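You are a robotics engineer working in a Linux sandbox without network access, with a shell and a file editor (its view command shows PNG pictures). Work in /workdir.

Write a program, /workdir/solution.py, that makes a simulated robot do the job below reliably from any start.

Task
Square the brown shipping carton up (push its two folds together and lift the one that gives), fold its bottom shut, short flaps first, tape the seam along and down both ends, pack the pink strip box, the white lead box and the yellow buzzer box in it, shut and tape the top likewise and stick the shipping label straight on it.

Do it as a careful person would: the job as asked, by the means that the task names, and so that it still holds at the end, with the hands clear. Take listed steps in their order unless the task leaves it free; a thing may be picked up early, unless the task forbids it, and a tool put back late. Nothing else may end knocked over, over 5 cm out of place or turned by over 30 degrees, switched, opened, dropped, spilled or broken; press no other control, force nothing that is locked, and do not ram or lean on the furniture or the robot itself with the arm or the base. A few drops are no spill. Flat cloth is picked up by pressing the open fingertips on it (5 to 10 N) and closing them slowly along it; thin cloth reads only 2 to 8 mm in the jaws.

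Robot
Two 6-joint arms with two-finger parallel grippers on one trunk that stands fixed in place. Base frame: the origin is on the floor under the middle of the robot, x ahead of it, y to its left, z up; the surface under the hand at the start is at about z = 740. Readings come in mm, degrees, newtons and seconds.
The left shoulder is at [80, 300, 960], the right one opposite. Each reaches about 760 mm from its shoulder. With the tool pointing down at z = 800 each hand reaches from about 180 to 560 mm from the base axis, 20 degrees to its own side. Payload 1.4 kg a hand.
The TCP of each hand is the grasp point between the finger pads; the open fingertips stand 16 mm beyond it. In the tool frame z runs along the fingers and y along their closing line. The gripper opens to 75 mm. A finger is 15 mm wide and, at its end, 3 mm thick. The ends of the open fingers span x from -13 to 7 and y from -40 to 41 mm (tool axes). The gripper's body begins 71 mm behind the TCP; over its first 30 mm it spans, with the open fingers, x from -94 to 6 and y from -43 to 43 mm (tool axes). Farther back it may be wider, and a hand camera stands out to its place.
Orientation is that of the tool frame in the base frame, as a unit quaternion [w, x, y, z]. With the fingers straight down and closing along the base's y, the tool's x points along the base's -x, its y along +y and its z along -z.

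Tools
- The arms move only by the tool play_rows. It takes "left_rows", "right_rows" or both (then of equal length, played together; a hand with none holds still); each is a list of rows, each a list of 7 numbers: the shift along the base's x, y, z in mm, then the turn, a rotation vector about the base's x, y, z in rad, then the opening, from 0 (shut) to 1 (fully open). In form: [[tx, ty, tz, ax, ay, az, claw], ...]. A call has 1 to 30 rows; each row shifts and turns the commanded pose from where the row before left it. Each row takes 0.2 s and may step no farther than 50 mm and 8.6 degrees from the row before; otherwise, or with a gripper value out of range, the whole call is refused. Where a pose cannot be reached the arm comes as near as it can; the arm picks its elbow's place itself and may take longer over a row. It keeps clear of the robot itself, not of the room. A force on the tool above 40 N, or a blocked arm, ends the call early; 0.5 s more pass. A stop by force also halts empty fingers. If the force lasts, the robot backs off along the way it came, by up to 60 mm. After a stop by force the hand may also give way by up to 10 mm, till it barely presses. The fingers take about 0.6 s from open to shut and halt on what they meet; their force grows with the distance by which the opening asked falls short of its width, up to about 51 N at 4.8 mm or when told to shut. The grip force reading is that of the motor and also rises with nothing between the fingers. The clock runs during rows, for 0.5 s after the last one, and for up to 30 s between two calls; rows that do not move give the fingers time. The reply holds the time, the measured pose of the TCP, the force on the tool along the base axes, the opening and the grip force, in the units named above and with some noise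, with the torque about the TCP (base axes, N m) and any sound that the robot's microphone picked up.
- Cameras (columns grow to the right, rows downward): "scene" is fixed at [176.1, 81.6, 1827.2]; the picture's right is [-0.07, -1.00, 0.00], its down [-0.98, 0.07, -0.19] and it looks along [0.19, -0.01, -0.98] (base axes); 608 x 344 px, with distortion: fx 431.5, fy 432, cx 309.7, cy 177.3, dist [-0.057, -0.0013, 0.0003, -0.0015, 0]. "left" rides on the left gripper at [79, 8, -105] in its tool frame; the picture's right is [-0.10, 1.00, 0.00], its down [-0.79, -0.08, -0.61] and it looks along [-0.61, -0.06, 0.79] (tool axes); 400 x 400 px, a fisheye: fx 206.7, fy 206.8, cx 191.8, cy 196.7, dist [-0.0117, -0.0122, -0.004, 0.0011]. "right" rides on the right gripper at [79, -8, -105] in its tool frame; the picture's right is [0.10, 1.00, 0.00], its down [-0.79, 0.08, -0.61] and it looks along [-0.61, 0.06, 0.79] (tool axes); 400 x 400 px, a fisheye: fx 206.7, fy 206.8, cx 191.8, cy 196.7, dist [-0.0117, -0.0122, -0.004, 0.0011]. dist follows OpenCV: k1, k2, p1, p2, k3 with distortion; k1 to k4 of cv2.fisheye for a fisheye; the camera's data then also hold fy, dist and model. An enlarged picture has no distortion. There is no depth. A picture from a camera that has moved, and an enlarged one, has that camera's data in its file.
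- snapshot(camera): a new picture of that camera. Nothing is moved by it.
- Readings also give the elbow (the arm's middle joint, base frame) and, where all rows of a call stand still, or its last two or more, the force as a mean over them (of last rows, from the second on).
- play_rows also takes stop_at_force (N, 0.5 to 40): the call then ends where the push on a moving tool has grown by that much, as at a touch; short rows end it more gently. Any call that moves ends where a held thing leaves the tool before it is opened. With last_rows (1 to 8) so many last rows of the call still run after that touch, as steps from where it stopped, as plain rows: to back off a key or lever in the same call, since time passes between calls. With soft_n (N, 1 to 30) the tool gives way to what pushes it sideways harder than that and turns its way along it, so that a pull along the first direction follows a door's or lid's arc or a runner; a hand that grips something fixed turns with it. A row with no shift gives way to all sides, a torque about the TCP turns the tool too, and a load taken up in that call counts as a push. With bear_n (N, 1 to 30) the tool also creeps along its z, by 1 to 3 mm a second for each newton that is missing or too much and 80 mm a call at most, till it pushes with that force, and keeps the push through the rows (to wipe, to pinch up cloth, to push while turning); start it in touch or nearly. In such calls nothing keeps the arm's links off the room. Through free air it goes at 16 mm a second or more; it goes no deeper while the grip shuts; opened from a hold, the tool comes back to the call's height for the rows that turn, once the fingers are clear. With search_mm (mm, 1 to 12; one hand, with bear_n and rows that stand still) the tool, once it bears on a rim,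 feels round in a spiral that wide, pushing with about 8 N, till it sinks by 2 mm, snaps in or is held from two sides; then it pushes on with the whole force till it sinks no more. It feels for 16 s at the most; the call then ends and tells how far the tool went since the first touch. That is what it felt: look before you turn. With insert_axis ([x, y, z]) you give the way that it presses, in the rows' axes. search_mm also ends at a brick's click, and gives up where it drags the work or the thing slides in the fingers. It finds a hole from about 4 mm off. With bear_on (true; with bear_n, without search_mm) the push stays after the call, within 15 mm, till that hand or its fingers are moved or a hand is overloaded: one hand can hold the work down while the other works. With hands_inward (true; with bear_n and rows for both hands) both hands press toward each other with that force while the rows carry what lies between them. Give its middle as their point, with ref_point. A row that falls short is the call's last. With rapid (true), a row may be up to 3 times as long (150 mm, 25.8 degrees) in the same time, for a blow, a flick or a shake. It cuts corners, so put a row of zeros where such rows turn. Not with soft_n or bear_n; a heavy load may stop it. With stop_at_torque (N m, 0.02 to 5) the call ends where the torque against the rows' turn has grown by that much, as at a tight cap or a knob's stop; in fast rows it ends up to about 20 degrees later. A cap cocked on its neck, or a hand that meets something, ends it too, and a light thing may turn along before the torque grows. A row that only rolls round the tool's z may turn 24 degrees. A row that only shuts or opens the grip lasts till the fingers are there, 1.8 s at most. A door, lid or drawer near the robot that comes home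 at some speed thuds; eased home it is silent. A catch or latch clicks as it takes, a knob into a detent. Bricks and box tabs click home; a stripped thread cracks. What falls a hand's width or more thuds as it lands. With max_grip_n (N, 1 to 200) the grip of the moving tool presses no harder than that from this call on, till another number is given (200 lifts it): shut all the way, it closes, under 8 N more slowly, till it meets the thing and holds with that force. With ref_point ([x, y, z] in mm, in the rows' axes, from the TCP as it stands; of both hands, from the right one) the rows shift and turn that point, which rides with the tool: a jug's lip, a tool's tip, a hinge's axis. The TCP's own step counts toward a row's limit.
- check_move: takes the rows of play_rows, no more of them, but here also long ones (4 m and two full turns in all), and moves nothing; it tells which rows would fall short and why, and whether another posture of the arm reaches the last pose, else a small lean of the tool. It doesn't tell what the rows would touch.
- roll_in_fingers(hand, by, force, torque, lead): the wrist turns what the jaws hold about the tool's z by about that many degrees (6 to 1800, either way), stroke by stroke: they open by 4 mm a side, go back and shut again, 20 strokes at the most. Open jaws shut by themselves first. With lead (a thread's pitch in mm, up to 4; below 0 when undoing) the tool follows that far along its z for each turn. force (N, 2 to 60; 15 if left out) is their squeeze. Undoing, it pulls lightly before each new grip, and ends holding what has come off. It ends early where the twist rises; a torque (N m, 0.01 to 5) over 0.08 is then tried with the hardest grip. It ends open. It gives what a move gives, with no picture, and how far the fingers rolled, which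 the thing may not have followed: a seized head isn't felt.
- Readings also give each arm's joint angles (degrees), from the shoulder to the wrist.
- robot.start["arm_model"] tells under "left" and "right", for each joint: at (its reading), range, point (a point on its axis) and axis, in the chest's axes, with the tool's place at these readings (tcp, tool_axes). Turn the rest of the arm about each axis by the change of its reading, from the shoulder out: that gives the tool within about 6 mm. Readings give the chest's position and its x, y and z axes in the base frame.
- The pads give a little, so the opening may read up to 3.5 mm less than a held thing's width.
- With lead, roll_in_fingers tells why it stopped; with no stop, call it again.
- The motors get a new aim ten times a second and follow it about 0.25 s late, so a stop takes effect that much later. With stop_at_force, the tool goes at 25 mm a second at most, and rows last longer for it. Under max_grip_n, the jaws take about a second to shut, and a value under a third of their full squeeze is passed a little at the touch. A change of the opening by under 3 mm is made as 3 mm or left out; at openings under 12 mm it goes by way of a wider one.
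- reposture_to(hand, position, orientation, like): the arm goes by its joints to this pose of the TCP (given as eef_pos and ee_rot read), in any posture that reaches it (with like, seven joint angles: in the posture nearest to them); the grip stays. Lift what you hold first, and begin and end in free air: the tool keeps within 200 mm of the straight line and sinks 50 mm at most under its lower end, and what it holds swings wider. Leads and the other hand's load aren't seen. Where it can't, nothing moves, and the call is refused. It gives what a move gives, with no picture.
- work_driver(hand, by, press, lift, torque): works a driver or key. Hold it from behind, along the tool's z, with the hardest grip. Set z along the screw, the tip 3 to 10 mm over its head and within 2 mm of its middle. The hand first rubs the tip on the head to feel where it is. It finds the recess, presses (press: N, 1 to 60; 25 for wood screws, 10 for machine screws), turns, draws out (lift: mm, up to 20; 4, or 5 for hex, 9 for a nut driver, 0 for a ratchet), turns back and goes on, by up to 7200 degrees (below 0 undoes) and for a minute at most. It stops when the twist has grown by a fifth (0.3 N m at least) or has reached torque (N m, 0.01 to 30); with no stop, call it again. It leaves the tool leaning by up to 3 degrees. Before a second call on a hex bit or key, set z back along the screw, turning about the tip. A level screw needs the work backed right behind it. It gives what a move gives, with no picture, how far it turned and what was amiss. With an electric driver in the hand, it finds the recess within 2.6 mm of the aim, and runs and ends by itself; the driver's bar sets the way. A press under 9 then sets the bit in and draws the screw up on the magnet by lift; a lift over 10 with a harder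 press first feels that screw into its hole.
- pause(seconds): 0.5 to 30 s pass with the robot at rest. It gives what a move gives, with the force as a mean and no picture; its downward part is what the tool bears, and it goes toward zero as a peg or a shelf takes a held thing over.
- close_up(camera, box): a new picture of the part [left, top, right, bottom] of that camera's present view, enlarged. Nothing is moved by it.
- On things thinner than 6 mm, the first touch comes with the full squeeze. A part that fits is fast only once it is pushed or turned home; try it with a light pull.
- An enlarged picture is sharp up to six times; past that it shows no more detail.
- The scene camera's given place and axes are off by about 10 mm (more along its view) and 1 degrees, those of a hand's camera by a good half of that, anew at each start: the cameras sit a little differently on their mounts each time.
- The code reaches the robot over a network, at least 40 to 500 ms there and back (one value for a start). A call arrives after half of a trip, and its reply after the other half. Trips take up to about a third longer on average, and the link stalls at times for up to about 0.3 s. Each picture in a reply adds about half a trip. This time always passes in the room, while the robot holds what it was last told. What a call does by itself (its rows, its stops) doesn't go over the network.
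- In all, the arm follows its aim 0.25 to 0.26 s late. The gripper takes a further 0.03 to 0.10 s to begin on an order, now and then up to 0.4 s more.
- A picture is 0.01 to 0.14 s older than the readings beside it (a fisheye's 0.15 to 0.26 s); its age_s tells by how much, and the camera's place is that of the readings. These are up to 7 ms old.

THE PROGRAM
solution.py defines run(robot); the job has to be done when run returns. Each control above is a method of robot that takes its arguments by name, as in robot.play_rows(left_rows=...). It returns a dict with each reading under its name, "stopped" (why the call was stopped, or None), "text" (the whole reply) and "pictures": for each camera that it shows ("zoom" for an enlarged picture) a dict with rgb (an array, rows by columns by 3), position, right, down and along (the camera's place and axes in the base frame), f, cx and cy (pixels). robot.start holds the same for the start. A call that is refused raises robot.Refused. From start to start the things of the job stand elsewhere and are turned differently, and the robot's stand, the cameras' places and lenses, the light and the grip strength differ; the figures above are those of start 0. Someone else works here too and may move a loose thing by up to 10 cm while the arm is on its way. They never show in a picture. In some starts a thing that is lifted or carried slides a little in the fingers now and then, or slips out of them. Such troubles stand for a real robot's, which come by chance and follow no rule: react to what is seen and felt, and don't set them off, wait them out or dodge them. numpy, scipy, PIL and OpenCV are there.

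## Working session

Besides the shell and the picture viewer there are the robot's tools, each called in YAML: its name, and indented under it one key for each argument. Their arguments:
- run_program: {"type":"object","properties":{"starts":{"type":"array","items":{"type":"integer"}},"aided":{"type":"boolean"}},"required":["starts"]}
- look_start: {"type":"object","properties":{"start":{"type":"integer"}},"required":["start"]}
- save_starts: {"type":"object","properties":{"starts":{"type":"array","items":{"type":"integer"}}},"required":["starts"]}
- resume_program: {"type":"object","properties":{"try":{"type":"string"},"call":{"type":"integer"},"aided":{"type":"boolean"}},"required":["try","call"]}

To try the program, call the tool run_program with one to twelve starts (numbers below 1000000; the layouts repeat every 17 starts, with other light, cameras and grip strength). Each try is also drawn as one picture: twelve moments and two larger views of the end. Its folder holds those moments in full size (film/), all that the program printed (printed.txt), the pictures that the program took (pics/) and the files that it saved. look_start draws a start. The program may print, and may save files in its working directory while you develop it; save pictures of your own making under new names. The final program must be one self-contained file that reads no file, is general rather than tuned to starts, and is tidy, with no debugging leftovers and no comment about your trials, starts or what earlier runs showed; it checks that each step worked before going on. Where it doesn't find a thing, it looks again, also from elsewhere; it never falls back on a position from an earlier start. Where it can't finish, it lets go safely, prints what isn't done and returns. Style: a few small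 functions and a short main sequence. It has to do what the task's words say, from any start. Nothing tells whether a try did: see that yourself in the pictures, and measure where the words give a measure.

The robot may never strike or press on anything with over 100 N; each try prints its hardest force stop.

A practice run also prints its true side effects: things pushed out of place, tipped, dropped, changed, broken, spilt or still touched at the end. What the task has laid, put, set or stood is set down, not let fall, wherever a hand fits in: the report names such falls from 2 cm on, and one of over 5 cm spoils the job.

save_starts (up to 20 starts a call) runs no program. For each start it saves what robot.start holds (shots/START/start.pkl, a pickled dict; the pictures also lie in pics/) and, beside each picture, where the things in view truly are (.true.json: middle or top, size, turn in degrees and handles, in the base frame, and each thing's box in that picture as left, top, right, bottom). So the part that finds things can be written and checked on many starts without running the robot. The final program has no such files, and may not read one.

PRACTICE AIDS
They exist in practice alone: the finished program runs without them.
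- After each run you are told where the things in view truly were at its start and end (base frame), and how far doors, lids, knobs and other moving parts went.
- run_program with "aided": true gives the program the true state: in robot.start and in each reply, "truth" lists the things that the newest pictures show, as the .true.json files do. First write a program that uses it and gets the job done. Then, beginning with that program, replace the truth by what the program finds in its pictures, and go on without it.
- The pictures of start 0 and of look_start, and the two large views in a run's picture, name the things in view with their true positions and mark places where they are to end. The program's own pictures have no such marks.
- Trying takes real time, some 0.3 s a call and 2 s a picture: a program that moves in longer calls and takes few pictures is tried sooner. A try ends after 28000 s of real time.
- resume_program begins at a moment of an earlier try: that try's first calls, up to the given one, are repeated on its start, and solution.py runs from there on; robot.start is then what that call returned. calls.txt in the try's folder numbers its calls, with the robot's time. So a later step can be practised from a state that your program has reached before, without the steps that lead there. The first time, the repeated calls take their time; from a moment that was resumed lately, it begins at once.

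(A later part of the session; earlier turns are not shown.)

```bash
cd /workdir && cat fin/things.py fin/track.py fin/see.py
```

```text
from see import *

BOXES = {'yellow': vec(80, 54, 34), 'pink': vec(115, 52, 36), 'white': vec(105, 55, 38)}
LABEL, LABEL_HEIGHT = vec(114, 76, 0), 75
FLAT = vec(374, 255, 10)
SOLID = {'grey': 1, 'pink': 1, 'lemon': 1, 'green': -1, 'card': -0.4}
BOX_LABEL = {'grey': 1.5, 'lemon': -2, 'pink': -2, 'tape': -2, 'red': -2}
BOX_HUES = {'pink': {'rose': 5, 'lemon': -4, 'red': -5}, 'yellow': {'lemon': 4, 'rose': -4}, 'white': {'white': 1.2, 'rose': -5, 'lemon': -4, 'card': -1}}
CARD = {'card': 1, 'tape': 0.6, 'green': -1, 'grey': -0.5, 'pink': -0.2, 'yellow': -0.5, 'red': -0.5}
ROLL = {'red': 1, 'tape': 1, 'pink': 0.5, 'green': -1, 'grey': -0.6, 'card': -0.3}
RED = {'red': 1, 'pink': 0.3, 'tape': -1, 'green': -1, 'grey': -0.6, 'card': -1, 'yellow': -1}
PAPER = {'white': 2, 'grey': -1, 'green': -1, 'card': -1}
GUN_PARTS = np.array([[(36 + 35 * np.cos(a), 10.5 + 35 * np.sin(a), 24) for a in np.arange(32) * np.pi / 16], block(vec(126, 17.5, 26), (-86, -17, 0))])


def area(height, near, edge, reach=170, step=4.0):
    """A level grid round a pose, or over the whole table, which begins at x = edge."""
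    if near is None:
        return lattice(pose((edge + 340, -70, TABLE + height)), (380, 720), step)
    return lattice(pose((*near[:2, 3], TABLE + height)), (reach, reach), step)


def find_table(views):
    """The x of the table's near edge and the y of its left edge."""
    grid = lattice(pose((450, 0, TABLE)), (450, 950), 5)
    green = cv2.morphologyEx((overhead(views, {'green': 1}, grid) > 0.5).astype(np.uint8), cv2.MORPH_OPEN, np.ones((7, 7)))
    spots = grid[green > 0]
    return np.percentile(spots[np.abs(spots[:, 1]) < 300, 0], 0.5), np.percentile(spots[spots[:, 0] < 550, 1], 99.5)


def find_leaflet(marks):
    """The block behind the leaflet's printed face."""
    spots = marks[(marks[:, 2] > TABLE + 90) & (marks[:, 2] < TABLE + 290) & (marks[:, 0] > 480)]
    for most in (60, 25, 10, 5):
        plane = np.linalg.lstsq(np.c_[spots[:, 1:] - (0, TABLE), np.ones(len(spots))], spots[:, 0], rcond=None)[0]
        spots = spots[np.abs(np.c_[spots[:, 1:] - (0, TABLE), np.ones(len(spots))] @ plane - spots[:, 0]) < most]
    y = np.percentile(spots[:, 1], (1, 99)).mean()
    foot = pose((plane[2] + plane[0] * y, y, TABLE), turn(Z, -np.degrees(np.arctan(plane[0]))) @ turn(Y, np.degrees(np.arctan(plane[1]))))
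    return foot @ pose((100, 0, 130)), vec(100, 235, 180)


def find_box(rig, views, near, name):
    size, grid = BOXES[name], area(BOXES[name][2], near, rig.edge)
    taken = np.any([(np.abs(apply(inv(T), grid)) - half < 12).all(-1) for other, (T, half) in rig.blocks.items() if other not in (name, 'carton')], 0)
    layers = [(overhead(views, SOLID, grid), oblong(size, 16), 85), (overhead(views, BOX_HUES[name], grid), oblong(size + 8), 75),
              (overhead(views, BOX_LABEL, grid), oblong(size - 24), 60), (np.float32(-3 * taken), oblong((9, 9)), 4)]
    T, score = best_place(grid, layers, range(0, 180, 12))
    log('   ', name, 'score %.2f' % score)  #D
    if score > 2.9:
        return fit_outline(views, shifted(T, -size[2] / 2 * Z), [block(size)], SOLID)


def find_flat(rig, views, near):
    """The flat carton's middle, with x from its short panel to its printed one."""
    grid = area(FLAT[2], near, rig.edge - 60, 330)
    T, score = best_place(grid, [(overhead(views, CARD, grid), oblong(FLAT, 20), 250)], range(0, 180, 6))
    log('    flat score %.2f' % score)  #D
    if score > 0.8:
        T = fit_outline(views, shifted(T, -FLAT[2] / 2 * Z), tiles(FLAT, (7, 5, 1)), CARD)
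        if near is not None:
            return slid(T, (0, 0, 180 * (T[:3, 0] @ near[:3, 0] < 0)))
        ink = 0
        for view in best_views(views, T[:3, 3], 10):
            strip = lattice(shifted(T, 7 * Z), (150, 28), 1.5)
            dark = cv2.morphologyEx(resample(view, view.rgb[..., 1], strip), cv2.MORPH_BLACKHAT, np.ones((9, 9)))
            seen = cv2.erode(resample(view, view.free * (colours(view)['card'] > 0.3), strip), np.ones((5, 5)))
            ink += seen[:, -60:].mean() * seen[:, :60].mean() * ((dark * seen)[:, -60:].mean() - (dark * seen)[:, :60].mean())
        log('    ink %.1f' % ink)  #D
        return slid(T, (0, 0, 180 * (ink < 0)))


def find_gun(rig, views, near):
    grid = area(45, near, rig.edge - 60, 260)
    layers = [(overhead(views, ROLL, grid), oblong((96, 96), 18, (36, 8)), 130), (overhead(views, {'red': 1}, grid), oblong((120, 28), 0, (-90, -17)), 160)]
    T, score = best_place(grid, layers, range(0, 360, 8))
    log('    gun score %.2f' % score)  #D
    if score > 1.0:
        return fit_outline(views, shifted(T, -16 * Z), GUN_PARTS, RED)


def covered(views, weights, T, size):
    """How much of a level oblong shows these colours."""
    return overhead(views, weights, lattice(T, size[:2] / 2 - 6, 4)).mean()


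def tape_contrast(view, F, half):
    """Along a face of the carton, how much more orange its middle is than its sides; nan where it is not seen."""
    colours(view)
    grid = lattice(F, (half, 48), 4)
    seen = resample(view, view.free, grid) * (units(view.T[:3, 3] - grid) @ F[:3, 2] > 0.15)
    logs = 100 * np.log(resample(view, cv2.GaussianBlur(view.rgb.astype(np.float32), (0, 0), 1), grid) + 2)
    hue = logs[..., 0] - logs[..., 2]
    return np.where(seen.min(0) > 0.9, np.median(hue[9:16], 0) - np.median(np.r_[hue[:4], hue[-4:]], 0), np.nan)


def bare_lengths(views, S):
    """The millimetres without tape down the left end, along the seam and down the right end of the opening S."""
    faces = [(S @ pose((-114, 0, -20), turn(Y, -90)), 14), (S @ pose(3 * Z), 102), (S @ pose((114, 0, -20), turn(Y, 90)), 14)]
    lengths = []
    for F, half in faces:
        contrast = np.abs([tape_contrast(view, F, half) for view in views])
        near = np.isfinite(contrast[[view.camera != 'scene' for view in views]]).any(0)
        lengths.append(4 * (near & ~(contrast > 11).any(0)).sum())
    return lengths


def label_on(views, S):
    """The label's pose in the frame S of the carton's top, or None."""
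    grid = lattice(pose(S[:3, 3] + 3 * Z), (190, 190), 3)
    top = (np.abs(apply(inv(S), grid)[..., :2]) < (125, 90)).all(-1)
    T, score = best_place(grid, [(overhead(views, {'white': 1}, grid) * top, oblong(LABEL, 12), 85)], range(0, 180, 3))
    log('    label on top %.2f' % score)  #D
    return inv(S) @ T if score > 0.3 else None


def find_label(rig, views, near):
    """The label's middle, with x from its free end into the feeder."""
    grid = area(LABEL_HEIGHT, near, rig.edge)
    feeder = overhead(views, {'grey': 2, 'white': -2}, grid)
    T, score = best_place(grid, [(overhead(views, PAPER, grid), oblong(LABEL, 14), 85), (feeder, oblong((118, 118), 0, (25, 0)), 110)], range(0, 360, 8))
    log('    label score %.2f' % score)  #D
    if score > 1.5:
        return fit_outline(views, T, [block(LABEL)], PAPER, (10, 10, 6, 4))


FINDERS = {'flat': find_flat, 'gun': find_gun, 'label': find_label, **{name: partial(find_box, name=name) for name in BOXES}}
from carton import *

EDGE_SPOTS = np.array([np.roll((1, side, along), 0) if k == 0 else (1, along, side) for k in (0, 1) for side in (-1, 1) for along in np.linspace(-0.86, 0.86, 7)], float)
EDGE_OUT = np.where(np.abs(EDGE_SPOTS) == 1, EDGE_SPOTS, 0) * (0, 1, 1)
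EDGE_RUN = np.abs(EDGE_OUT[:, [0, 2, 1]])
CARTON = {'card': 1, 'tape': 0.8, 'green': -1, 'grey': -0.8, 'pink': -0.3, 'yellow': -0.3, 'red': -0.3}
TICKS = np.linspace(-1, 1, 41)
NAMES = ('x', 'y', 'yaw', 'walls', *FLAPS)


def depths(panels, eye, points):
    """How far behind each point its line of sight passes through each panel; inf where it misses."""
    normals = units(np.cross(panels[:, 1], panels[:, 2]))
    local = np.linalg.inv(np.stack([panels[:, 1], panels[:, 2], normals], 1))
    start, ways = (eye - panels[:, :1]) @ local, units(points - eye) @ local
    far = -start[..., 2] / (ways[..., 2] + 1e-9)
    hit = (np.abs(start + far[..., None] * ways).max(-1) < 1) & (far > 0)
    return np.where(hit, far - np.linalg.norm(points - eye, axis=1), np.inf)


def edge_profiles(view, carton, reach):
    """For the edge spots that a view shows: their numbers, their directions across the edge, and how well the picture fits each shift that way."""
    panels, eye = carton.panels(), view.T[:3, 3]
    points, runs, outs = ((table @ panels).reshape(-1, 3) for table in (EDGE_SPOTS, EDGE_RUN, EDGE_OUT))
    normals = units(np.cross(runs, outs))
    across = units(np.cross(runs, points - eye))
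    across *= np.sign((across * outs).sum(1))[:, None]
    points = points + 2 * np.abs((normals * across).sum(1))[:, None] * across
    beyond = depths(panels, eye, points + 3.5 * across)
    parallel = np.abs(normals[::len(EDGE_SPOTS)] @ normals.T) > 0.94
    px = view.project(points + np.array([0 * across, across, units(runs)]))
    shown = np.flatnonzero((beyond.min(0) > -12) & ~(parallel & (beyond < 25)).any(0) & (depths(panels, eye, points - 2.5 * across).min(0) > -25)
                           & np.isfinite(px).all((0, 2)) & (resample(view, view.free, points[None])[0] > 0.5))
    if not len(shown):
        return shown, across[shown], np.zeros((0, len(TICKS))), np.zeros(0), np.zeros(0)
    spot, step, run = (a[shown, None, None] for a in (px[0], px[1] - px[0], px[2] - px[0]))
    scale = np.linalg.norm(step, axis=-1, keepdims=True)
    lines = spot + reach * TICKS[:, None] * step + vec(-2.5, 0, 2.5)[:, None, None] * run
    half = np.maximum(max(1.0, reach / 20), 1.0 / scale) * step
    inner, outer = (cv2.remap(view.layers, (lines + s * half).reshape(len(shown), -1, 2).astype(np.float32), None, cv2.INTER_LINEAR).reshape(len(shown), 3, -1, 4) for s in (-1, 1))
    free = np.minimum(inner[..., 3], outer[..., 3]).min(1) > 0.99
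    change = ((inner - outer)[..., :2].mean(1) ** 2).sum(-1)
    edge = change / (change + 100) * free
    card = (inner + outer)[..., 2].mean(1) / 2
    outline = np.isinf(beyond.min(0))[shown]
    behind = np.exp(-np.abs(TICKS[:, None] - TICKS) * 3) * (TICKS[:, None] > TICKS + 0.06) / 5
    weight = np.sqrt(np.linalg.norm(runs[shown], axis=1) / 60) * (0.8 if view.camera == 'scene' else np.minimum(1, scale.ravel() / 0.9))
    inside, outside = (free - card) @ behind.T, card @ behind
    fit = edge - 0.4 * free - 0.25 * inside - 0.1 * outline[:, None] * outside
    return shown, across[shown], fit * weight[:, None], weight, outline


def varied(carton, change):
    return carton.changed(*change[:3], **{name: carton.angles[name] + c for name, c in zip(NAMES[3:], change[3:])})


def strayed(carton, guess):
    """The change that leads from the guess to the carton."""
    turns = {name: carton.angles[name] for name in NAMES[3:]}
    S = guess.changed(**turns).S
    yaw = azimuth_of(turn(Z, -azimuth_of(S[:3, 0])) @ carton.S[:3, 0])
    return np.r_[(carton.S - S)[:2, 3], yaw, [turns[name] - guess.angles[name] for name in turns]]


def snug(views, carton, reach, guess, spread):
    """Shift the carton's edges by up to reach so that they fit the pictures best; also gives the fit."""
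    spots = [(EDGE_SPOTS @ varied(carton, change).panels()).reshape(-1, 3) for change in np.eye(9, 8)]
    found = [edge_profiles(view, carton, reach) for view in views]
    shown, across, fits, weights, outline = (np.concatenate(part) for part in zip(*found))
    slopes = ((np.array(spots[:-1]) - spots[-1])[:, shown] * across).sum(2)
    fits = np.pad(gaussian_filter1d(fits, max(2, 1.2 * 20 / reach), axis=1, mode='nearest'), ((0, 0), (1, 1)), 'minimum')
    rows, off = np.arange(len(shown)), strayed(carton, guess)

    def score(changes):
        ticks = (changes @ slopes * (20 / reach) + 21.5).clip(0, 42).astype(int)
        return fits[rows, ticks].sum(1) - 1.5 * np.log1p(((off + changes) / spread) ** 2).sum(1)
    random = np.random.default_rng(0)
    middle, width = np.zeros(8), np.minimum(reach * vec(0.4, 0.4, 0.15, 0.2, 0.3, 0.3, 0.3, 0.3), spread)
    for _ in range(8):
        changes = middle + width * random.normal(size=(250, 8))
        best = changes[np.argsort(-score(changes))[:20]]
        middle, width = best.mean(0), 0.3 * width + 0.7 * best.std(0)
    return varied(carton, middle), score(middle[None])[0], weights[outline > 0].sum()


def prepare(view):
    card = evidence(view, CARTON)
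    logs = 100 * np.log(cv2.GaussianBlur(view.rgb.astype(np.float32), (0, 0), 0.7) + 8)
    view.layers = np.dstack([logs.mean(2), 1.5 * (logs[..., 0] - logs[..., 1]), card, view.free]).astype(np.float32)


def track(views, guess, loose):
    """The carton near a guess that fits the pictures best, with the angles that are loose; and how well it fits."""
    for view in views:
        prepare(view)
    spread = vec(12, 12, 4, *(25 if name in loose else 3 for name in NAMES[3:]))

    def best_of(cartons, *reaches):
        for reach in reaches:
            fits = sorted((snug(views, carton, reach, guess, spread) for carton in cartons), key=lambda fit: -fit[1])
            cartons = [fit[0] for fit in fits[:max(2, len(fits) // 4)]]
        return fits[0]

    def unfolded(best):
        for name in loose:
            tried = best_of([best[0].changed(**{name: angle}) for angle in range(2, 104, 12)], 14)[0]
            best = best_of([best[0], tried, tried], 8)
        return best
    best = unfolded(best_of([guess, best_of([guess], 32)[0]], 14, 8))
    for yaw, enough in ((0, 0.2), (22, 0.1), (-22, 0.1)):
        if best[1] < enough * best[2]:
            starts = [guess, guess.changed(**best[0].angles)][:1 + bool(loose)]
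            wide = [start.changed(x, y, yaw) for x, y in itertools.product(range(-90, 91, 36), repeat=2) for start in starts]
            best = max(best, unfolded(best_of(wide, 36, 22, 14, 8)), key=lambda fit: fit[1])
    return Carton(best[0].S, **{**guess.angles, **{name: best[0].angles[name] for name in loose}}), best[1] / max(best[2], 1)
from mask import *

HUES = {'green': (-52, -33), 'card': (19, -35), 'grey': (-2, -8), 'pink': (36, -2), 'yellow': (14, -105), 'red': (90, -17), 'tape': (42, -75)}
CUBE_RIM = np.array([p for p in itertools.product((-1, -0.33, 0.33, 1), repeat=3) if (np.abs(p) == 1).sum() > 1])


def colours(view):
    """For each known colour, how likely each pixel shows it; the table's green sets the white balance."""
    if not hasattr(view, 'colours'):
        logs = 100 * np.log(cv2.GaussianBlur(view.rgb.astype(np.float32), (0, 0), 0.6) + 2)
        hue = logs[..., ::2] - logs[..., 1:2]
        green = hue[np.linalg.norm(hue - HUES['green'], axis=2) < 25]
        if len(green) > 2000:
            hue -= (np.median(green, 0) - HUES['green']).clip(-12, 12)
        like = np.array([np.exp(-((hue - np.float32(h)) ** 2).sum(2).clip(0, 9000) / 250) for h in HUES.values()])
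        view.colours, view.free = dict(zip(HUES, like / like.sum(0))), open_part(view).astype(np.float32)
        view.colours['lemon'] = ((-hue[..., 1] - 1.3 * np.abs(hue[..., 0]) - 18) / 25).clip(0, 1)
        view.colours['rose'] = ((hue[..., 0] + 0.8 * (hue[..., 1] + 8).clip(None, 0) - 6) / 20).clip(0, 1)
        view.colours['white'] = view.colours['grey'] * ((logs[..., 1] - (np.median(logs[..., 1][view.free > 0]) + 15)) / 20).clip(0, 1)
    return view.colours


def evidence(view, weights):
    """A picture that speaks for (above 0) or against a thing, from weights of colours."""
    return sum(w * colours(view)[name] for name, w in weights.items()) * view.free


def scale_at(view, points):
    """Pixels to a millimetre at these places."""
    return view.f[0] / np.linalg.norm(points - view.T[:3, 3], axis=-1)


def trust(view, points):
    return 0.25 if view.camera == 'scene' else np.minimum(1.0, scale_at(view, points) / 0.8) ** 3


def overhead(views, weights, grid):
    """The mean evidence of the views on a level grid; 0 where none of them sees it."""
    total, share = 0, 0.01
    for view in views:
        weight = trust(view, grid) * units(view.T[:3, 3] - grid)[..., 2].clip(0) ** 2
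        total = total + weight * resample(view, evidence(view, weights), grid)
        share = share + weight * resample(view, view.free, grid)
    return (total / share).astype(np.float32)


def best_place(grid, layers, yaws):
    """The pose on a grid where patterns (functions of the thing's x and y) fit their pictures best, and the score."""
    step, best = np.linalg.norm(grid[0, 1] - grid[0, 0]), (-np.inf, None)
    for yaw in yaws:
        score = 0
        for picture, pattern, reach in layers:
            spots = lattice(np.eye(4), [step * np.ceil(reach / step)] * 2, step) @ turn(Z, yaw)
            score = score + cv2.filter2D(picture, -1, pattern(spots[..., 0], spots[..., 1]).astype(np.float32), borderType=cv2.BORDER_CONSTANT)
        peak = np.unravel_index(score.argmax(), score.shape)
        best = max(best, (score[peak], pose(grid[peak], turn(Z, yaw))), key=lambda b: b[0])
    return best[1], best[0]


def oblong(size, rim=0.0, at=(0, 0)):
    """Pattern that takes the mean within an oblong, less the mean of a rim round it."""
    def pattern(x, y):
        out = np.maximum(np.abs(x - at[0]) - size[0] / 2, np.abs(y - at[1]) - size[1] / 2)
        inside, around = out < 0, (out >= 0) & (out < rim)
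        return inside / inside.sum() - around / max(1, around.sum())
    return pattern


def block(size, at=(0, 0, 0)):
    """Points along the edges of a block."""
    return CUBE_RIM * size / 2 + at


def tiles(size, counts):
    """A block cut into smaller ones, whose edges stay nearly straight in a fisheye."""
    return np.array([(CUBE / 2 + np.r_[k] + 0.5) * size / counts - size / 2 for k in np.ndindex(*counts)])


def silhouette(view, parts):
    """The window of the picture that holds these convex parts, and their mask in it."""
    px = view.project(parts)
    seen = np.isfinite(px).all(-1)
    if seen.sum() < 3:
        return np.s_[:0, :0], np.zeros((0, 0), np.uint8)
    size = view.rgb.shape[1::-1]
    low, high = px[seen].min(0).clip(0, size).astype(int), (px[seen].max(0) + 2).clip(0, size).astype(int)
    mask = np.zeros((high - low)[::-1], np.uint8)
    for part, ok in zip(px, seen) if mask.size else ():
        if ok.sum() > 2:
            cv2.fillConvexPoly(mask, cv2.convexHull(((part[ok] - low).clip(-2000, 2000) * 16).astype(np.int32)), 1, shift=4)
    return np.s_[low[1]:high[1], low[0]:high[0]], mask


def outline_score(views, weights, near):
    """A function that tells how much evidence (in square mm) the silhouette of convex parts covers."""
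    proofs = [(view, evidence(view, weights) * np.float32(trust(view, near) / scale_at(view, near) ** 2)) for view in views]

    def score(parts):
        shapes = [silhouette(view, parts) for view, _ in proofs]
        return sum(float((proof[window] * mask).sum()) for (_, proof), (window, mask) in zip(proofs, shapes))
    return score


def climb(score, steps, rounds=2):
    """The changes, from zero, at which a score is greatest."""
    x = np.zeros(len(steps))
    for k in range(rounds):
        simplex = np.vstack([x, x + np.eye(len(x)) * (-0.4) ** k])
        x = minimize(lambda x: -score(x * steps), x, method='Nelder-Mead', options={'initial_simplex': simplex, 'xatol': 0.03, 'fatol': np.inf, 'maxfev': 60 * len(x)}).x
    return x * steps


def slid(T, x):
    """A pose shifted by x[0], x[1] and turned by x[2] on the table."""
    return pose(T[:3, 3] + (x[0], x[1], 0), turn(Z, x[2]) @ T[:3, :3])


def best_views(views, point, count=6):
    def worth(view):
        colours(view)
        return trust(view, point) * resample(view, view.free, lattice(pose(point), (50, 50), 25)).mean() ** 2 * unit(view.T[:3, 3] - point)[2]
    return [view for view in sorted(views, key=worth, reverse=True)[:count] if worth(view) > 0]


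def fit_outline(views, T, parts, weights, steps=(10, 10, 6)):
    """Slide and turn a thing of convex parts till its silhouette fits the pictures; a fourth step also frees its height."""
    def moved(x):
        return shifted(slid(T, x), x[3:].sum() * Z)
    score = outline_score(best_views(views, T[:3, 3]), weights, T[:3, 3])
    return moved(climb(lambda x: score(apply(moved(x), parts)) - 3 * x[3:] @ x[3:], vec(*steps)))
```

```bash
cd /workdir && H=400 python3 lk.py 126_start55 54 55 && cat /tmp/a4.py /tmp/a5.py; cat fin/dev.py
```

```text
import os
os.environ['MODS']='kin cam plan rig mask cal see things carton hands track world handle fold job'
os.environ['OMP_NUM_THREADS']='1'
exec(open('/workdir/L.py').read())
np.set_printoptions(precision=1,suppress=True,linewidth=200)
def log(*a): pass
def rep(V,s):
    g=Carton(s['guess'][0],**s['guess'][1]); c,fit=track(V,g,s['loose']); T=s['true']
    return '%-3s fit %5.2f '%(''.join(v.camera[0] for v in V),fit)+('' if not T else '%-12s %4.1f %-14s'%((c.S-T[0])[:2,3],azimuth_of(c.S[:3,0])-azimuth_of(T[0][:3,0]),' '.join('%s%+.0f'%(k[0],c.angles[k]-T[1][k]) for k in s['loose'])))
for d in sorted(glob.glob('/workdir/runs/124_*'))[int(sys.argv[1])::2]:
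    for f in sorted(glob.glob(d+'/looks/*_carton.pkl')):
        s=look(d.split('/')[-1],int(f.split('/')[-1][:3])); V=s['views']
        keepv=[v for v in V if v.camera=='scene' or np.linalg.norm(v.arms[v.camera].push)<9]
        if len(keepv)<len(V) and 'tape' in s['step']: print(d[-2:],f[-14:-11],s['step'][:8],rep(V,s),'|',rep(keepv,s),flush=True)
import os
os.environ['MODS']='kin cam plan rig mask cal see things carton hands track world handle fold job'
os.environ['OMP_NUM_THREADS']='1'
exec(open('/workdir/L.py').read())
np.set_printoptions(precision=1,suppress=True,linewidth=200)
def log(*a): pass
for d in sorted(glob.glob('/workdir/runs/124_*'))[int(sys.argv[1])::2]:
    s=look(d.split('/')[-1],1); V=s['views']; ck=pickle.load(open(d+'/ck01.pkl','rb'))['rig'] if os.path.exists(d+'/ck01.pkl') else None
    if not ck: continue
    rig=types.SimpleNamespace(edge=ck['edge'],wall=ck['wall'],blocks={k:ck['blocks'][k] for k in('wall','leaflet')},things={})
    T=things(V); out=[]
    for name,find in FINDERS.items():
        F=find(rig,V,None)
        if F is not None: remember(rig,name,F)
        t=[x for k,x in T.items() if k.startswith(name) and 'box' in k]
        if t: out.append('%s %s'%(name,None if F is None else F[:2,3]-apply(s['G'],t[0]['centre'])[:2]))
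    print(d[-2:],list(rig.things),*out,flush=True)
import pickle, os, time, traceback, sys
np.set_printoptions(precision=1,suppress=True,linewidth=200)
_logf=open('log.txt','w'); _trf=open('trace.txt','w'); DEV={'n':0,'G':np.eye(4),'look':0,'step':''}
def log(*a): print(*a,file=_logf,flush=True)
def status(rig,tag='',hands=SIDE):
    for h in hands:
        a=rig.arms[h]; T=a.at()
        log('  ',tag,'t%.0f'%rig.reply['time'],h[0],'at',T[:3,3],'err',T[:3,3]-a.aim[:3,3],'%.1fdeg'%gap(T,a.aim)[1],'F',a.force,'w',a.width)
class Counted:
    def __init__(s,robot): s.__dict__.update(_r=robot,start=robot.start,Refused=robot.Refused)
    def __getattr__(s,k):
        f=getattr(s._r,k)
        def g(**a):
            if k=='play_rows' and FILM and not a.pop('whole',0):
                n=len(a.get('left_rows') or a['right_rows'])
                for i in range(0,n,FILM):
                    r=g(whole=1,**{q:x[i:i+FILM] if q.endswith('rows') else x for q,x in a.items()}); spy(RIG[0],r)
                    if r['stopped']: break
                return r
            DEV['n']+=1; r=f(**a)
            if k in('play_rows','pause') and RIG:
                w=sys._getframe(1); st=[]
                while w: st.append('%s:%d'%(w.f_code.co_name,w.f_lineno)); w=w.f_back
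                print(DEV['n'],'t%.1f'%r['time'],len(a.get('left_rows') or a.get('right_rows') or []),'<'.join(x.split(':')[0] for x in st[1:4]),*['| %s q %s trail %s F %s w %.1f g %.0f'%(h[0],read_joints(r,h),joints_for(h,RIG[0].arms[h].sent)[0]-read_joints(r,h),np.r_[r[h+'_wrist_force'],100*np.array(r[h+'_torque'])],r[h+'_grip_width'],r[h+'_grasp_force']) for h in SIDE if h+'_rows' in a],r['stopped'] or '',file=_trf,flush=True)
            for l in r['text'].split('\n'):
                if 'hear' in l and 'rip' not in l: log('     HEARD',l[:100])
            return r
        return g
RIG=[]
def spy(rig,r=None,tag=''):
    rig.moved=False
    for a in rig.arms.values(): a.read(r or rig.reply)
    V=close_up(rig,vec(380,0,840),260)+[rig.look(h) for h in SIDE if h[0] in SPY]; T=truths(V); c=rig.carton and true_carton(T,rig.carton,DEV['G']); keep('spy',V)
    P=[apply(inv(under(c) if abs(c.S[2,1])>0.7 else c.S),apply(a.at(),a.point)).round() if c else a.at()[:3,3].round() for a in rig.arms.values()]
    log('     spy',tag,DEV['look'],c and show(c),'L',P[0],rig.arms['left'].force.round(),'R',P[1],rig.arms['right'].force.round())
def truths(views): return {t['name'].replace('brown shipping carton','c').strip():t for v in views for t in v.truth or []}
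def true_things(T):
    o={k.split()[0]:pose(t['centre'],turn(Z,t['yaw'])) for k,t in T.items() if 'box' in k}
    if 'c inside' in T: t=T['c inside']; R=turn(Z,t['yaw']); o['flat']=pose(vec(*t['top'][:2],745)+44.5*R[:,1]+77*R[:,0],R)
    if 'red tape gun' in T: t=T['red tape gun']; o['gun']=pose(t['centre'],turn(Z,t['yaw']))
    if 'shipping label' in T: t=T['shipping label']; o['label']=pose(t['centre'],turn(Z,t['yaw']+90))
    return o
def yaw_of(T): return np.degrees(np.arctan2(T[1,0],T[0,0]))
def miss(k,F,T):
    p=180 if k in BOXES else 360
    return '%s %s'%(k,None) if F is None else '%s %s %.0f'%(k,F[:2,3].round(),yaw_of(F))+('' if T is None else ' err %s %.1f'%(F[:2,3]-(DEV['G']@T)[:2,3],(yaw_of(F)-yaw_of(DEV['G']@T)+p/2)%p-p/2))
def keep(name,views,**extra):
    os.makedirs('looks',exist_ok=True); DEV['look']+=1
    V=[{**{k:x for k,x in v.__dict__.items() if k not in('colours','free')},'arms':{h:a.__dict__ for h,a in v.arms.items()}} for v in views]
    pickle.dump(dict(extra,views=V,G=DEV['G'],step=DEV['step'],n=DEV['n']),open('looks/%03d_%s.pkl'%(DEV['look'],name),'wb'))
def align(rig,views,F):
    keep('survey',views); T=true_things(truths(views)); ks=[k for k in F if F[k] is not None and k in T and gap(F[k],T[k])[0]<60]
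    if len(ks)>2:
        A=np.array([F[k][:3,3] for k in ks]); B=np.array([T[k][:3,3] for k in ks]); a,b=A.mean(0),B.mean(0)
        R=turn(Z,np.degrees(np.arctan2(np.cross(B-b,A-a)[:,2].sum(),((A-a)*(B-b))[:,:2].sum()))); DEV['G']=pose((a-R@b)*(1,1,0),R)
    log('edge %.0f wall %.0f'%(rig.edge,rig.wall),'|'.join(miss(k,F[k],T.get(k)) for k in F))
def noted(rig,name,views,F):
    log('   #%d'%(DEV['look']+1),'t%.0f'%rig.reply['time'],miss(name,F,true_things(truths(views)).get(name)),[v.camera[0] for v in views]); keep(name,views,found=F,near=rig.things.get(name),thing=name)
def cparts(th):
    c,s=np.cos(np.radians(th)),np.sin(np.radians(th)); P={}
    for n,p,h in (('front',(-75*c,-75*s-2),50.5),('back',(75*c,75*s+2),50.5),('left',(-110-2*s,2*c),46.5),('right',(110+2*s,-2*c),46.5)):
        P['c %s wall'%n if n!='front' else 'c']=('centre',vec(p[0],0,p[1]))
        P['c %s bottom flap'%n]=('pivot',vec(p[0],-h,p[1])); P['c %s top flap'%n]=('pivot',vec(p[0],h,p[1]))
    return P
def true_carton(T,guess,G):
    top=guess.angles['other']>45; last=DEV.setdefault('angles',{})
    last.update({k:t['now'] for k,t in T.items() if 'now' in t})
    th=next((T[k]['now'] if k!='c back wall' else 180-T[k]['now'] for k in ('c left wall','c right wall','c back wall') if k in T),last.get('th',2)); last['th']=th
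    P=cparts(th); ks=[k for k in P if k in T]
    if len(ks)<3: return None
    A=[P[k][1] for k in ks]; B=[vec(*T[k][P[k][0]]) for k in ks]; a,b=np.mean(A,0),np.mean(B,0)
    A=[p-a for p in A]; B=[p-b for p in B]
    for k in ks:
        if 'flap' in k and k.split()[1] in('front','back'):
            A.append(X*60*(1 if k in('c back bottom flap','c front top flap') else -1)); B.append(60*vec(*T[k]['axis']))
    R=Rotation.align_vectors(np.array(B),np.array(A))[0].as_matrix(); K=G@pose(b-R@a,R)
    sx=1 if K[:3,0]@guess.S[:3,0]>0 else -1; z=Y*(1 if top else -1); y=np.cross(z,X*sx)
    S=K@pose(z*50.5,np.column_stack([X*sx,y,z])); e='top' if top else 'bottom'
    names=dict(far='back' if y[2]>0 else 'front',near='front' if y[2]>0 else 'back',right='right' if sx>0 else 'left',left='left' if sx>0 else 'right')
    c=Carton(S,walls=180-th if top else th,other=guess.angles['other'],**{k:last.get('c %s %s flap'%(n,e),0) for k,n in names.items()})
    c.legs=[last.get('c %s %s flap'%(n,'bottom' if top else 'top'),0) for n in names.values()]; return c
def show(c): return '%s yaw %.1f tip %.0f '%(c.S[:3,3],yaw_of(c.S)+90,np.degrees(np.arccos(min(1,max(abs(c.S[2,2]),abs(c.S[2,1]))))))+' '.join('%s=%.0f'%(k[0],a) for k,a in c.angles.items() if k!='other')
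def tracked(rig,views,guess,loose,c,fit):
    T=truths(views); true=true_carton(T,c,DEV['G']); tag='   #%d t%.0f %s'%(DEV['look']+1,rig.reply['time'],''.join(v.camera[0] for v in views))
    keep('carton',views,guess=(guess.S,guess.angles),loose=loose,true=true and (true.S,true.angles,true.legs),blocks=dict(rig.blocks),found=(c.S,c.angles))
    log(tag,show(c),'fit %.2f'%fit,'| off' if true else '',*([c.S[:2,3]-true.S[:2,3],'%.1f'%(yaw_of(c.S)-yaw_of(true.S)),' '.join('%s%+.0f'%(k[0],a-true.angles[k]) for k,a in c.angles.items() if abs(a-true.angles[k])>4),'tip %s'%show(true).split('tip ')[1].split()[0]] if true else []))
def peek(rig,*cams):
    r=[rig.look(c) for c in cams]; return r,truths(r)
def gunlog(rig,S,tag):
    R=rig.arms['right']; s=''
    if tag in('ready','first half','down'):
        V,T=peek(rig,'right','scene'); keep('gun_held',V,grip=R.hold,S=S); g=T.get('red tape gun')
        if g: s='grip off %s'%apply(inv(R.at()@inv(R.hold)),apply(DEV['G'],g['centre']))
    log('    ',tag,'roller',apply(inv(S),apply(R.at(),R.point)),'F',S[:3,:3].T@R.force,'w',R.width,s)
def boxlog(rig):
    V,T=peek(rig,'left'); keep('packed',V,S=rig.carton.S)
    log('     boxes',*['%s %s %.0f tilt %s'%(k[:5],apply(inv(rig.carton.S)@DEV['G'],t['centre']).round(),t['yaw'],t.get('tilt')) for k,t in T.items() if 'box' in k])
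def labellog(rig,tag):
    V,T=peek(rig,'right','scene'); keep('label_'+tag,V,S=rig.carton.S); t=T.get('shipping label'); R=rig.arms['right']
    log('     label',tag,t and (apply(inv(rig.carton.S)@DEV['G'],t['centre']).round(),'yaw',t['yaw']+yaw_of(DEV['G'])-yaw_of(rig.carton.S),'tilt',t.get('tilt')),'w',R.width)
def pack_state(rig):
    d={k:v for k,v in rig.__dict__.items() if k not in('robot','arms','scene','carton','reply','last_seen')}
    return dict(rig=d,arms={h:a.__dict__ for h,a in rig.arms.items()},scene=rig.scene and {k:v for k,v in rig.scene.__dict__.items() if k not in('arms','colours','free')},carton=rig.carton and (rig.carton.S,rig.carton.angles),dev=dict(DEV))
def run_dev(robot):
    rig=Rig(Counted(robot)); first=0; RIG.append(rig)
    if RESUME:
        s=pickle.load(open('/workdir/runs/%s/ck%02d.pkl'%RESUME,'rb')); first=RESUME[1]; rig.__dict__.update(s['rig']); DEV.update(s['dev'])
        for h in SIDE: rig.arms[h].__dict__.update(s['arms'][h])
        rig.scene=View.__new__(View); rig.scene.__dict__.update(s['scene']); rig.last_seen=rig.carton=s['carton'] and Carton(s['carton'][0],**s['carton'][1])
    try:
        for k,(step,_) in enumerate(STEPS):
            if first<=k<=LAST:
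                DEV['step']='%02d_%s'%(k,step.__name__); log('== %d %s call %d t%.0f'%(k,step.__name__,DEV['n'],rig.reply['time'])); pickle.dump(pack_state(rig),open('ck%02d.pkl'%k,'wb')); attempt(rig,step)
        log('DONE t%.0f'%rig.reply['time']); pickle.dump(pack_state(rig),open('ck%02d.pkl'%(min(LAST,len(STEPS))+1),'wb')); log('call',DEV['n'])
    except Failed as e: log('FAILED',e,'call',DEV['n'])
    except Exception: log('CRASH',traceback.format_exc()[-900:])
run=run_dev
```

View /workdir/pics/m.png

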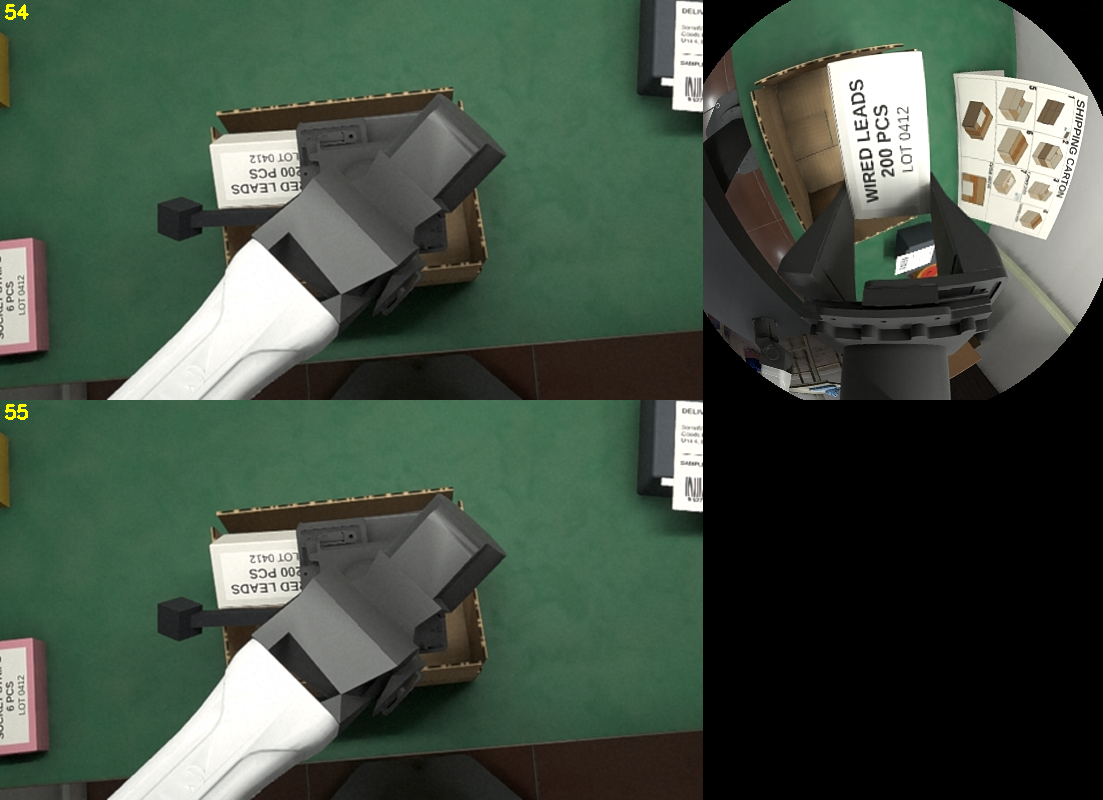

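```bash
cd /workdir && cat fin/rig.py fin/carton.py
```

```text
from kin import *
from cam import *
from plan import *

JOINT_LAG = vec(0.3, 1.0, 0.9, 0.7, 0.9, 0.6)
JOINT_GIVE = vec(0.06, 0.085, 0.06, 0.42, 0.65, 0.5)
JOINT_SPRING = np.radians(vec(80, 80, 80, 10, 10, 10))
MOST_TRIM = vec(3.5, 3.5, 3.5, 14, 14, 8)
TIP = vec(-3, 0, 16)


class Failed(Exception):
    """A step of the job did not work."""


def check(fine, what):
    if not fine:
        raise Failed(what)


def weight_torques(hand, q):
    """Rough torque (N m) of the arm's own weight about each joint."""
    T, points, directions = chain(hand, q)
    masses = vec(1.3, 0.9, 0.45, 0.35, 0.55, 0.1)
    places = np.vstack([(points[1:4] + points[2:5]) / 2, apply(T, [(-44, 0, -150), (-44, 0, -90), (70, 0, -110)])])
    first = [0, 0, 1, 2, 3, 4]
    moments = np.array([masses[k:] @ (places[k:] - points[j]) for j, k in enumerate(first)])
    return 0.00981 * (moments[:, 0] * directions[:, 1] - moments[:, 1] * directions[:, 0])


class Arm:
    """One arm: its calibration, its aim, the push it keeps up and what was last commanded."""

    def __init__(self, hand, reply):
        self.hand = hand
        self.offset, self.mount = np.zeros(6), np.eye(4)
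        self.claw = min(1.0, reply[hand + '_grip_width'] / 75)
        self.least_width, self.adrift = 0.0, False
        self.carry(None)
        self.read(reply)
        self.rest_here(reply)

    def carry(self, name, grip=np.eye(4), spheres=(), weight=0.0, middle=(0, 0, 0), point=None):
        """Note what the hand holds with this grip: spheres round it, its weight, its middle and its working point."""
        back = inv(grip)
        self.load, self.hold, self.held = name, grip, [(*apply(back, sphere[:3]), sphere[3]) for sphere in spheres]
        self.weight, self.weight_at, self.point = weight, apply(back, middle), TIP if point is None else apply(back, point)

    def rest_here(self, reply):
        """At the start and after a stop, the commanded pose is the measured one."""
        self.sent = read_pose(reply, self.hand)
        self.push, self.lead, self.trim = np.zeros(3), np.zeros(6), np.zeros(6)
        self.aim = self.at()

    def read(self, reply):
        self.q = read_joints(reply, self.hand)
        self.width, self.force = reply[self.hand + '_grip_width'], np.array(reply[self.hand + '_wrist_force'])

    def error(self, q):
        return self.offset + JOINT_GIVE * weight_torques(self.hand, q)

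    def strain(self):
        """Degrees by which the joints trail their command beyond friction."""
        trail = joints_for(self.hand, self.sent)[0] - self.q
        return trail - np.clip(trail, -JOINT_LAG, JOINT_LAG)

    def at(self):
        """Where the tool truly is."""
        return chain(self.hand, self.q + self.error(self.q) - JOINT_GIVE * JOINT_SPRING * self.strain())[0]

    def motor_joints(self, T):
        q = joints_for(self.hand, T)[0]
        return q - self.error(q)

    def margin(self, T):
        q, free = joints_for(self.hand, T)
        q = q - self.offset
        return min((q - JOINT_LOW).min(), (JOINT_HIGH - q).min()) + min(0.0, free + 2)

    def comfort(self, T):
        """Like margin, but it also shuns a nearly straight elbow, which is weak and ill calibrated."""
        return min(self.margin(T), (joints_for(self.hand, T)[0][2] - 34) / 2)

    def effort(self, q, push):
        """Extra joint angles that make the tool push with this force and bear its load."""
        T, points, directions = chain(self.hand, q)
        moments = np.cross(apply(T, self.point) - points, push) + np.cross(apply(T, self.weight_at) - points, self.weight * Z)
        return (moments * directions).sum(1) / 1000 * (1 / JOINT_SPRING + JOINT_GIVE)

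    def command(self, T, push):
        """The pose to command, led a little so that joint friction does not leave the tool behind."""
        q = self.motor_joints(T)
        self.lead = np.clip(self.lead + np.clip(4 * (q - self.motor_joints(self.aim)), -1.2, 1.2), -JOINT_LAG, JOINT_LAG)
        self.aim, self.push = T, push
        return self.pose_for(q + self.lead + self.trim + self.effort(q, push))

    def pose_for(self, q):
        return chain(self.hand, np.clip(q, JOINT_LOW + 0.7, JOINT_HIGH - 0.7))[0]

    def row(self, T):
        step = np.r_[T[:3, 3] - self.sent[:3, 3], rotvec(T[:3, :3] @ self.sent[:3, :3].T), self.claw]
        self.sent, self.least_width = T, 0.0 if self.claw else self.least_width
        return step.tolist()


class Rig:
    def __init__(self, robot):
        self.robot, self.reply = robot, robot.start
        self.arms = {hand: Arm(hand, robot.start) for hand in SIDE}
        self.blocks, self.things, self.scene_shift = {}, {}, np.eye(4)
        self.moved = self.corners_bent = False
        self.scene = self.edge = self.wall = self.carton = self.last_seen = self.gun_home = None

    def take(self, reply):
        self.reply = reply
        for arm in self.arms.values():
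            arm.read(reply)

    def send(self, commands, **options):
        """Play commanded poses, one a row; steps that are too long for a row are split. Tells whether nothing stopped them."""
        fine = {h: [self.arms[h].sent] for h in commands}
        for goals in zip(*commands.values()):
            starts = [poses[-1] for poses in fine.values()]
            parts = int(max(max(gap(a, b) / vec(48, 8.3)) for a, b in zip(starts, goals))) + 1
            for poses, a, b in zip(fine.values(), starts, goals):
                poses += [blend(a, b, (k + 1) / parts) for k in range(parts)]
        for i in range(1, len(poses), 30):
            self.take(self.robot.play_rows(**{h + '_rows': [self.arms[h].row(T) for T in fine[h][i:i + 30]] for h in fine}, **options))
            stop, self.moved = self.reply['stopped'] or '', True
            short = re.findall(r'(left|right) hand out of reach.*?row (\d+).*?short by ([\d.]+)', self.reply['text'])
            slipped = [h for h, arm in self.arms.items() if arm.width < arm.least_width]
            log('STOP', stop, short, slipped) if stop or short or slipped else 0  #D
            if 'left the tool' in stop and not slipped:
                row = min(i + int(re.search(r'row (\d+)', stop)[1]), len(poses) - 1)
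                rest = {h: fine[h][row:] if h in fine else [arm.sent] * (len(poses) - row) for h, arm in self.arms.items()}
                for h, arm in self.arms.items():
                    arm.sent = read_pose(self.reply, h)
                return self.send(rest, **options)
            for arm in self.arms.values() if stop else ():
                arm.rest_here(self.reply)
            check(not slipped, 'something slipped out of the fingers')
            if stop:
                return False
            if short:
                row = i + int(short[0][1])
                for h in fine:
                    self.arms[h].sent = fine[h][row - 1]
                for h, _, missing in short:
                    before, aim = fine[h][row - 2:row]
                    self.arms[h].sent, self.arms[h].adrift = blend(aim, before, min(1, float(missing) / max(1, gap(aim, before)[0]))), True
                return row < len(poses) and self.send({h: fine[h][row:] for h in fine}, **options)
        return True

    def anchor(self, hand):
        """After a row that fell short the commanded pose is not known; this sets it anew, in free air."""
        arm = self.arms[hand]
        x, y, z, w = Rotation.from_matrix(arm.sent[:3, :3]).as_quat()
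        with suppress(self.robot.Refused):
            self.take(self.robot.reposture_to(hand=hand, position=arm.sent[:3, 3].tolist(), orientation=[w, x, y, z], like=list(self.reply[hand + '_joint angles'])))
            arm.adrift = False
        log('ANCHOR', hand, arm.adrift, joints_for(hand, arm.sent)[0] - arm.q, self.reply['text'][:200])  #D

    def move(self, paths, claw=None, push=None, speed=100.0, spin=25.0, rest=0, **options):
        """Both hands pass their poses together, at mm and degrees a second at most, and build up a push."""
        size = max(len(p) if isinstance(p, list) else 1 for p in paths.values())

        def spread(first, values):
            values = [first] + (values if isinstance(values, list) else [values])
            return values + values[-1:] * (size + 1 - len(values))
        pushes = {h: spread(self.arms[h].push, (push or {}).get(h, self.arms[h].push)) for h in paths}
        paths = {h: spread(self.arms[h].aim, p) for h, p in paths.items()}
        seconds = [max(max(*(gap(paths[h][k], paths[h][k + 1]) / vec(speed, spin)),
                           np.linalg.norm(pushes[h][k + 1] - pushes[h][k]) / 20, 1e-4) for h in paths) for k in range(size)]
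        clock = np.r_[0, np.cumsum(seconds)]
        marks = np.interp(np.linspace(0, clock[-1], int(np.ceil(clock[-1] / 0.2)) + 1)[1:], clock, np.arange(size + 1))
        marks = [(min(int(m), size - 1), m - min(int(m), size - 1)) for m in list(marks) + [size] * rest]
        commands = {}
        for h, p in paths.items():
            arm, f = self.arms[h], pushes[h]
            arm.claw = (claw or {}).get(h, arm.claw)
            poses = [blend(p[k], p[k + 1], s) for k, s in marks]
            worst = min(poses, key=arm.margin)
            log('UNREACHABLE', h, worst[:3, 3], joints_for(h, worst)) if arm.margin(worst) < 0 else 0  #D
            check(arm.margin(worst) > min(0, arm.margin(arm.aim)) - 9, 'the %s hand cannot reach its place' % h)
            commands[h] = [arm.command(T, f[k] + s * (f[k + 1] - f[k])) for T, (k, s) in zip(poses, marks)]
        return self.send(commands, **options)

    def room(self, hand, skip=()):
        """A function that tells how far spheres of this arm keep from everything known."""
        other = self.arms['left' if hand == 'right' else 'right']
        others = whole_arm(other.hand, other.aim, other.width, other.held)
        blocks = FIXED + [b for name, b in self.blocks.items() if name not in skip]
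        return lambda spheres: clearance(spheres, blocks, others)

    def travel(self, hand, goal, claw=None, speed=170, spin=35):
        """A planned move through free air."""
        arm = self.arms[hand]
        width = max(arm.width, 75 * (claw or 0))
        way, free = plan_path(joints_for(hand, arm.aim)[0], joints_for(hand, goal)[0], lambda q: balls(hand, q, width, arm.held), self.room(hand))
        log('TIGHT', hand, free, goal[:3, 3]) if free < 0 else 0  #D
        if self.move({hand: [chain(hand, q)[0] for q in way]}, None if claw is None else {hand: claw}, speed=speed, spin=spin) and arm.adrift:
            self.anchor(hand)

    def settle(self, *hands, within=2.0, tries=3):
        """Small corrections in free air until the tools are at their aims."""
        for _ in range(tries):
            commands = {}
            for h in hands:
                arm = self.arms[h]
                if np.linalg.norm(apply(arm.at(), arm.point) - apply(arm.aim, arm.point)) > within:
                    goal = arm.motor_joints(arm.aim)
                    held = arm.trim + arm.effort(goal, arm.push)
                    miss, pull = goal - arm.q, joints_for(h, arm.sent)[0] - held - arm.q
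                    way = np.sign(miss)
                    lead = way * np.clip(way * pull, 0.7 * JOINT_LAG, 3 * JOINT_LAG)
                    arm.lead = np.where(np.abs(miss) > 0.15, lead, pull - miss)
                    commands[h] = [arm.pose_for(goal + arm.lead + held)]
            if not commands:
                break
            self.send(commands)

    def firm(self, paths, push=None, bearing=None, limit=1.0, **options):
        """Like move, but after each pose the command is led by what the tools lag, except along a bearing direction."""
        for goals in zip(*paths.values()):
            if not self.move(dict(zip(paths, goals)), push=push, **options):
                return False
            for h in paths:
                arm, free = self.arms[h], (bearing or {}).get(h, np.zeros(3))
                off = apply(arm.at(), arm.point) - apply(arm.aim, arm.point)
                miss = arm.motor_joints(shifted(arm.aim, free * (free @ off))) - arm.q
                arm.trim = np.clip(arm.trim + 0.8 * (miss - np.clip(miss, -0.3, 0.3)), -limit * MOST_TRIM, limit * MOST_TRIM)
        return True

    def relax(self, *hands):
        for h in hands:
            self.arms[h].trim = np.zeros(6)

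    def grip(self, claw, **options):
        for h, opening in claw.items():
            self.arms[h].claw = opening
        return self.send({h: [self.arms[h].sent] for h in claw}, **options)

    def look(self, camera, box=None):
        """A picture, taken at rest, with the camera's corrected pose."""
        if self.moved and camera in self.arms:
            self.take(self.robot.pause(seconds=0.5))
            self.moved = False
        if box is None:
            reply = self.robot.snapshot(camera=camera)
        else:
            reply = self.robot.close_up(camera=camera, box=[int(b) for b in box])
        view = View(reply['pictures'][camera if box is None else 'zoom'])
        view.camera, view.given = camera, view.T
        view.arms = {h: copy.copy(arm) for h, arm in self.arms.items()}
        view.truth, view.time = reply.get('truth'), self.reply['time']  #D
        self.correct(view)
        return view

    def correct(self, view):
        if view.camera in view.arms:
            arm = view.arms[view.camera]
            view.T = arm.at() @ inv(chain(arm.hand, arm.q)[0]) @ view.given @ arm.mount
        else:
            view.T = self.scene_shift @ view.given
from things import *

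FLAPS = ('near', 'far', 'left', 'right')
FLAT_OPENING = pose((-2, -50.5, 0), turn(X, 90))


class Carton:
    """The carton as seen from the opening S that is being worked on: the angle of its walls, of each flap, and of the flaps at the other end."""

    def __init__(self, S, **angles):
        self.S, self.angles = S, {'walls': 90.0, 'other': 0.0, **dict.fromkeys(FLAPS, 0.0), **angles}

    def lies(self):
        return abs(self.S[2, 2]) < 0.5

    def slant(self):
        """From the middle of the opening to the middle of the far wall."""
        return turn(Z, self.angles['walls']) @ (75, 0, 0) + 2 * Y

    def changed(self, x=0, y=0, yaw=0, **angles):
        """The carton slid on the table and with other angles; the near wall stays in place as the walls turn."""
        new = Carton(self.S, **{**self.angles, **angles})
        new.S = slid(self.S, (x, y, yaw)) @ pose(new.slant() - self.slant())
        return new

    def panels(self):
        """Walls and flaps, each as its middle and two half edges."""
        across = turn(Z, self.angles['walls']) @ X
        outward = np.cross(across, Z)
        sides = [(-self.slant(), 110 * X, -Y, 0), (self.slant(), 110 * X, Y, 0), (-110 * X - 2 * outward, 73 * across, -outward, 4), (110 * X + 2 * outward, 73 * across, outward, 4)]
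        panels = []
        for name, (middle, half, out, sunk) in zip(FLAPS, sides):
            panels.append((middle - 50.5 * Z, half * 1.02, (50.5 - sunk) * Z))
            for angle, end in ((self.angles[name], 1), (self.angles['other'], -1)):
                flap = 38.5 * (np.cos(np.radians(angle)) * end * Z - np.sin(np.radians(angle)) * out)
                panels.append((middle + (end * (50.5 - sunk) - 50.5) * Z + flap, half, flap))
        panels = np.array(panels) @ self.S[:3, :3].T
        panels[:, 0] += self.S[:3, 3]
        return panels

    def corners(self):
        panels = self.panels()
        return panels[:, :1] + vec((1, 1), (1, -1), (-1, -1), (-1, 1)) @ panels[:, 1:]

    def block(self):
        points = apply(inv(self.S), self.corners().reshape(-1, 3))
        return self.S @ pose((points.max(0) + points.min(0)) / 2), np.ptp(points, axis=0) / 2 + 2

    def turned_over(self):
        """The same carton, shut at this end, as seen from its other opening."""
        return Carton(self.S @ pose((0, 0, -101), turn(X, 180)), walls=180 - self.angles['walls'], other=90.0)


def flat_carton(middle):
    """The flat carton whose outline has this middle."""
    return Carton(pose((*middle[:2, 3], TABLE + 6.6), middle[:3, :3]) @ FLAT_OPENING, walls=2)


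def flat_middle(carton):
    """The middle of a lying carton's outline once it is pressed flat."""
    return carton.changed(walls=2).S @ inv(FLAT_OPENING)


def under(carton):
    """The frame on the table under the middle of a lying carton's lower wall."""
    return carton.S @ pose(-carton.slant() - (0, 2, 50.5), turn(X, -90))


def far_wall_frame(carton):
    """The opening as it will be when the walls are square and the far wall has stayed in place."""
    return carton.S @ pose(carton.slant() - 77 * Y)


def by_far_wall(S, **angles):
    """The carton whose far wall stands as that of a square carton at S does."""
    return Carton(S @ pose(77 * Y - Carton(S, **angles).slant()), **angles)
```

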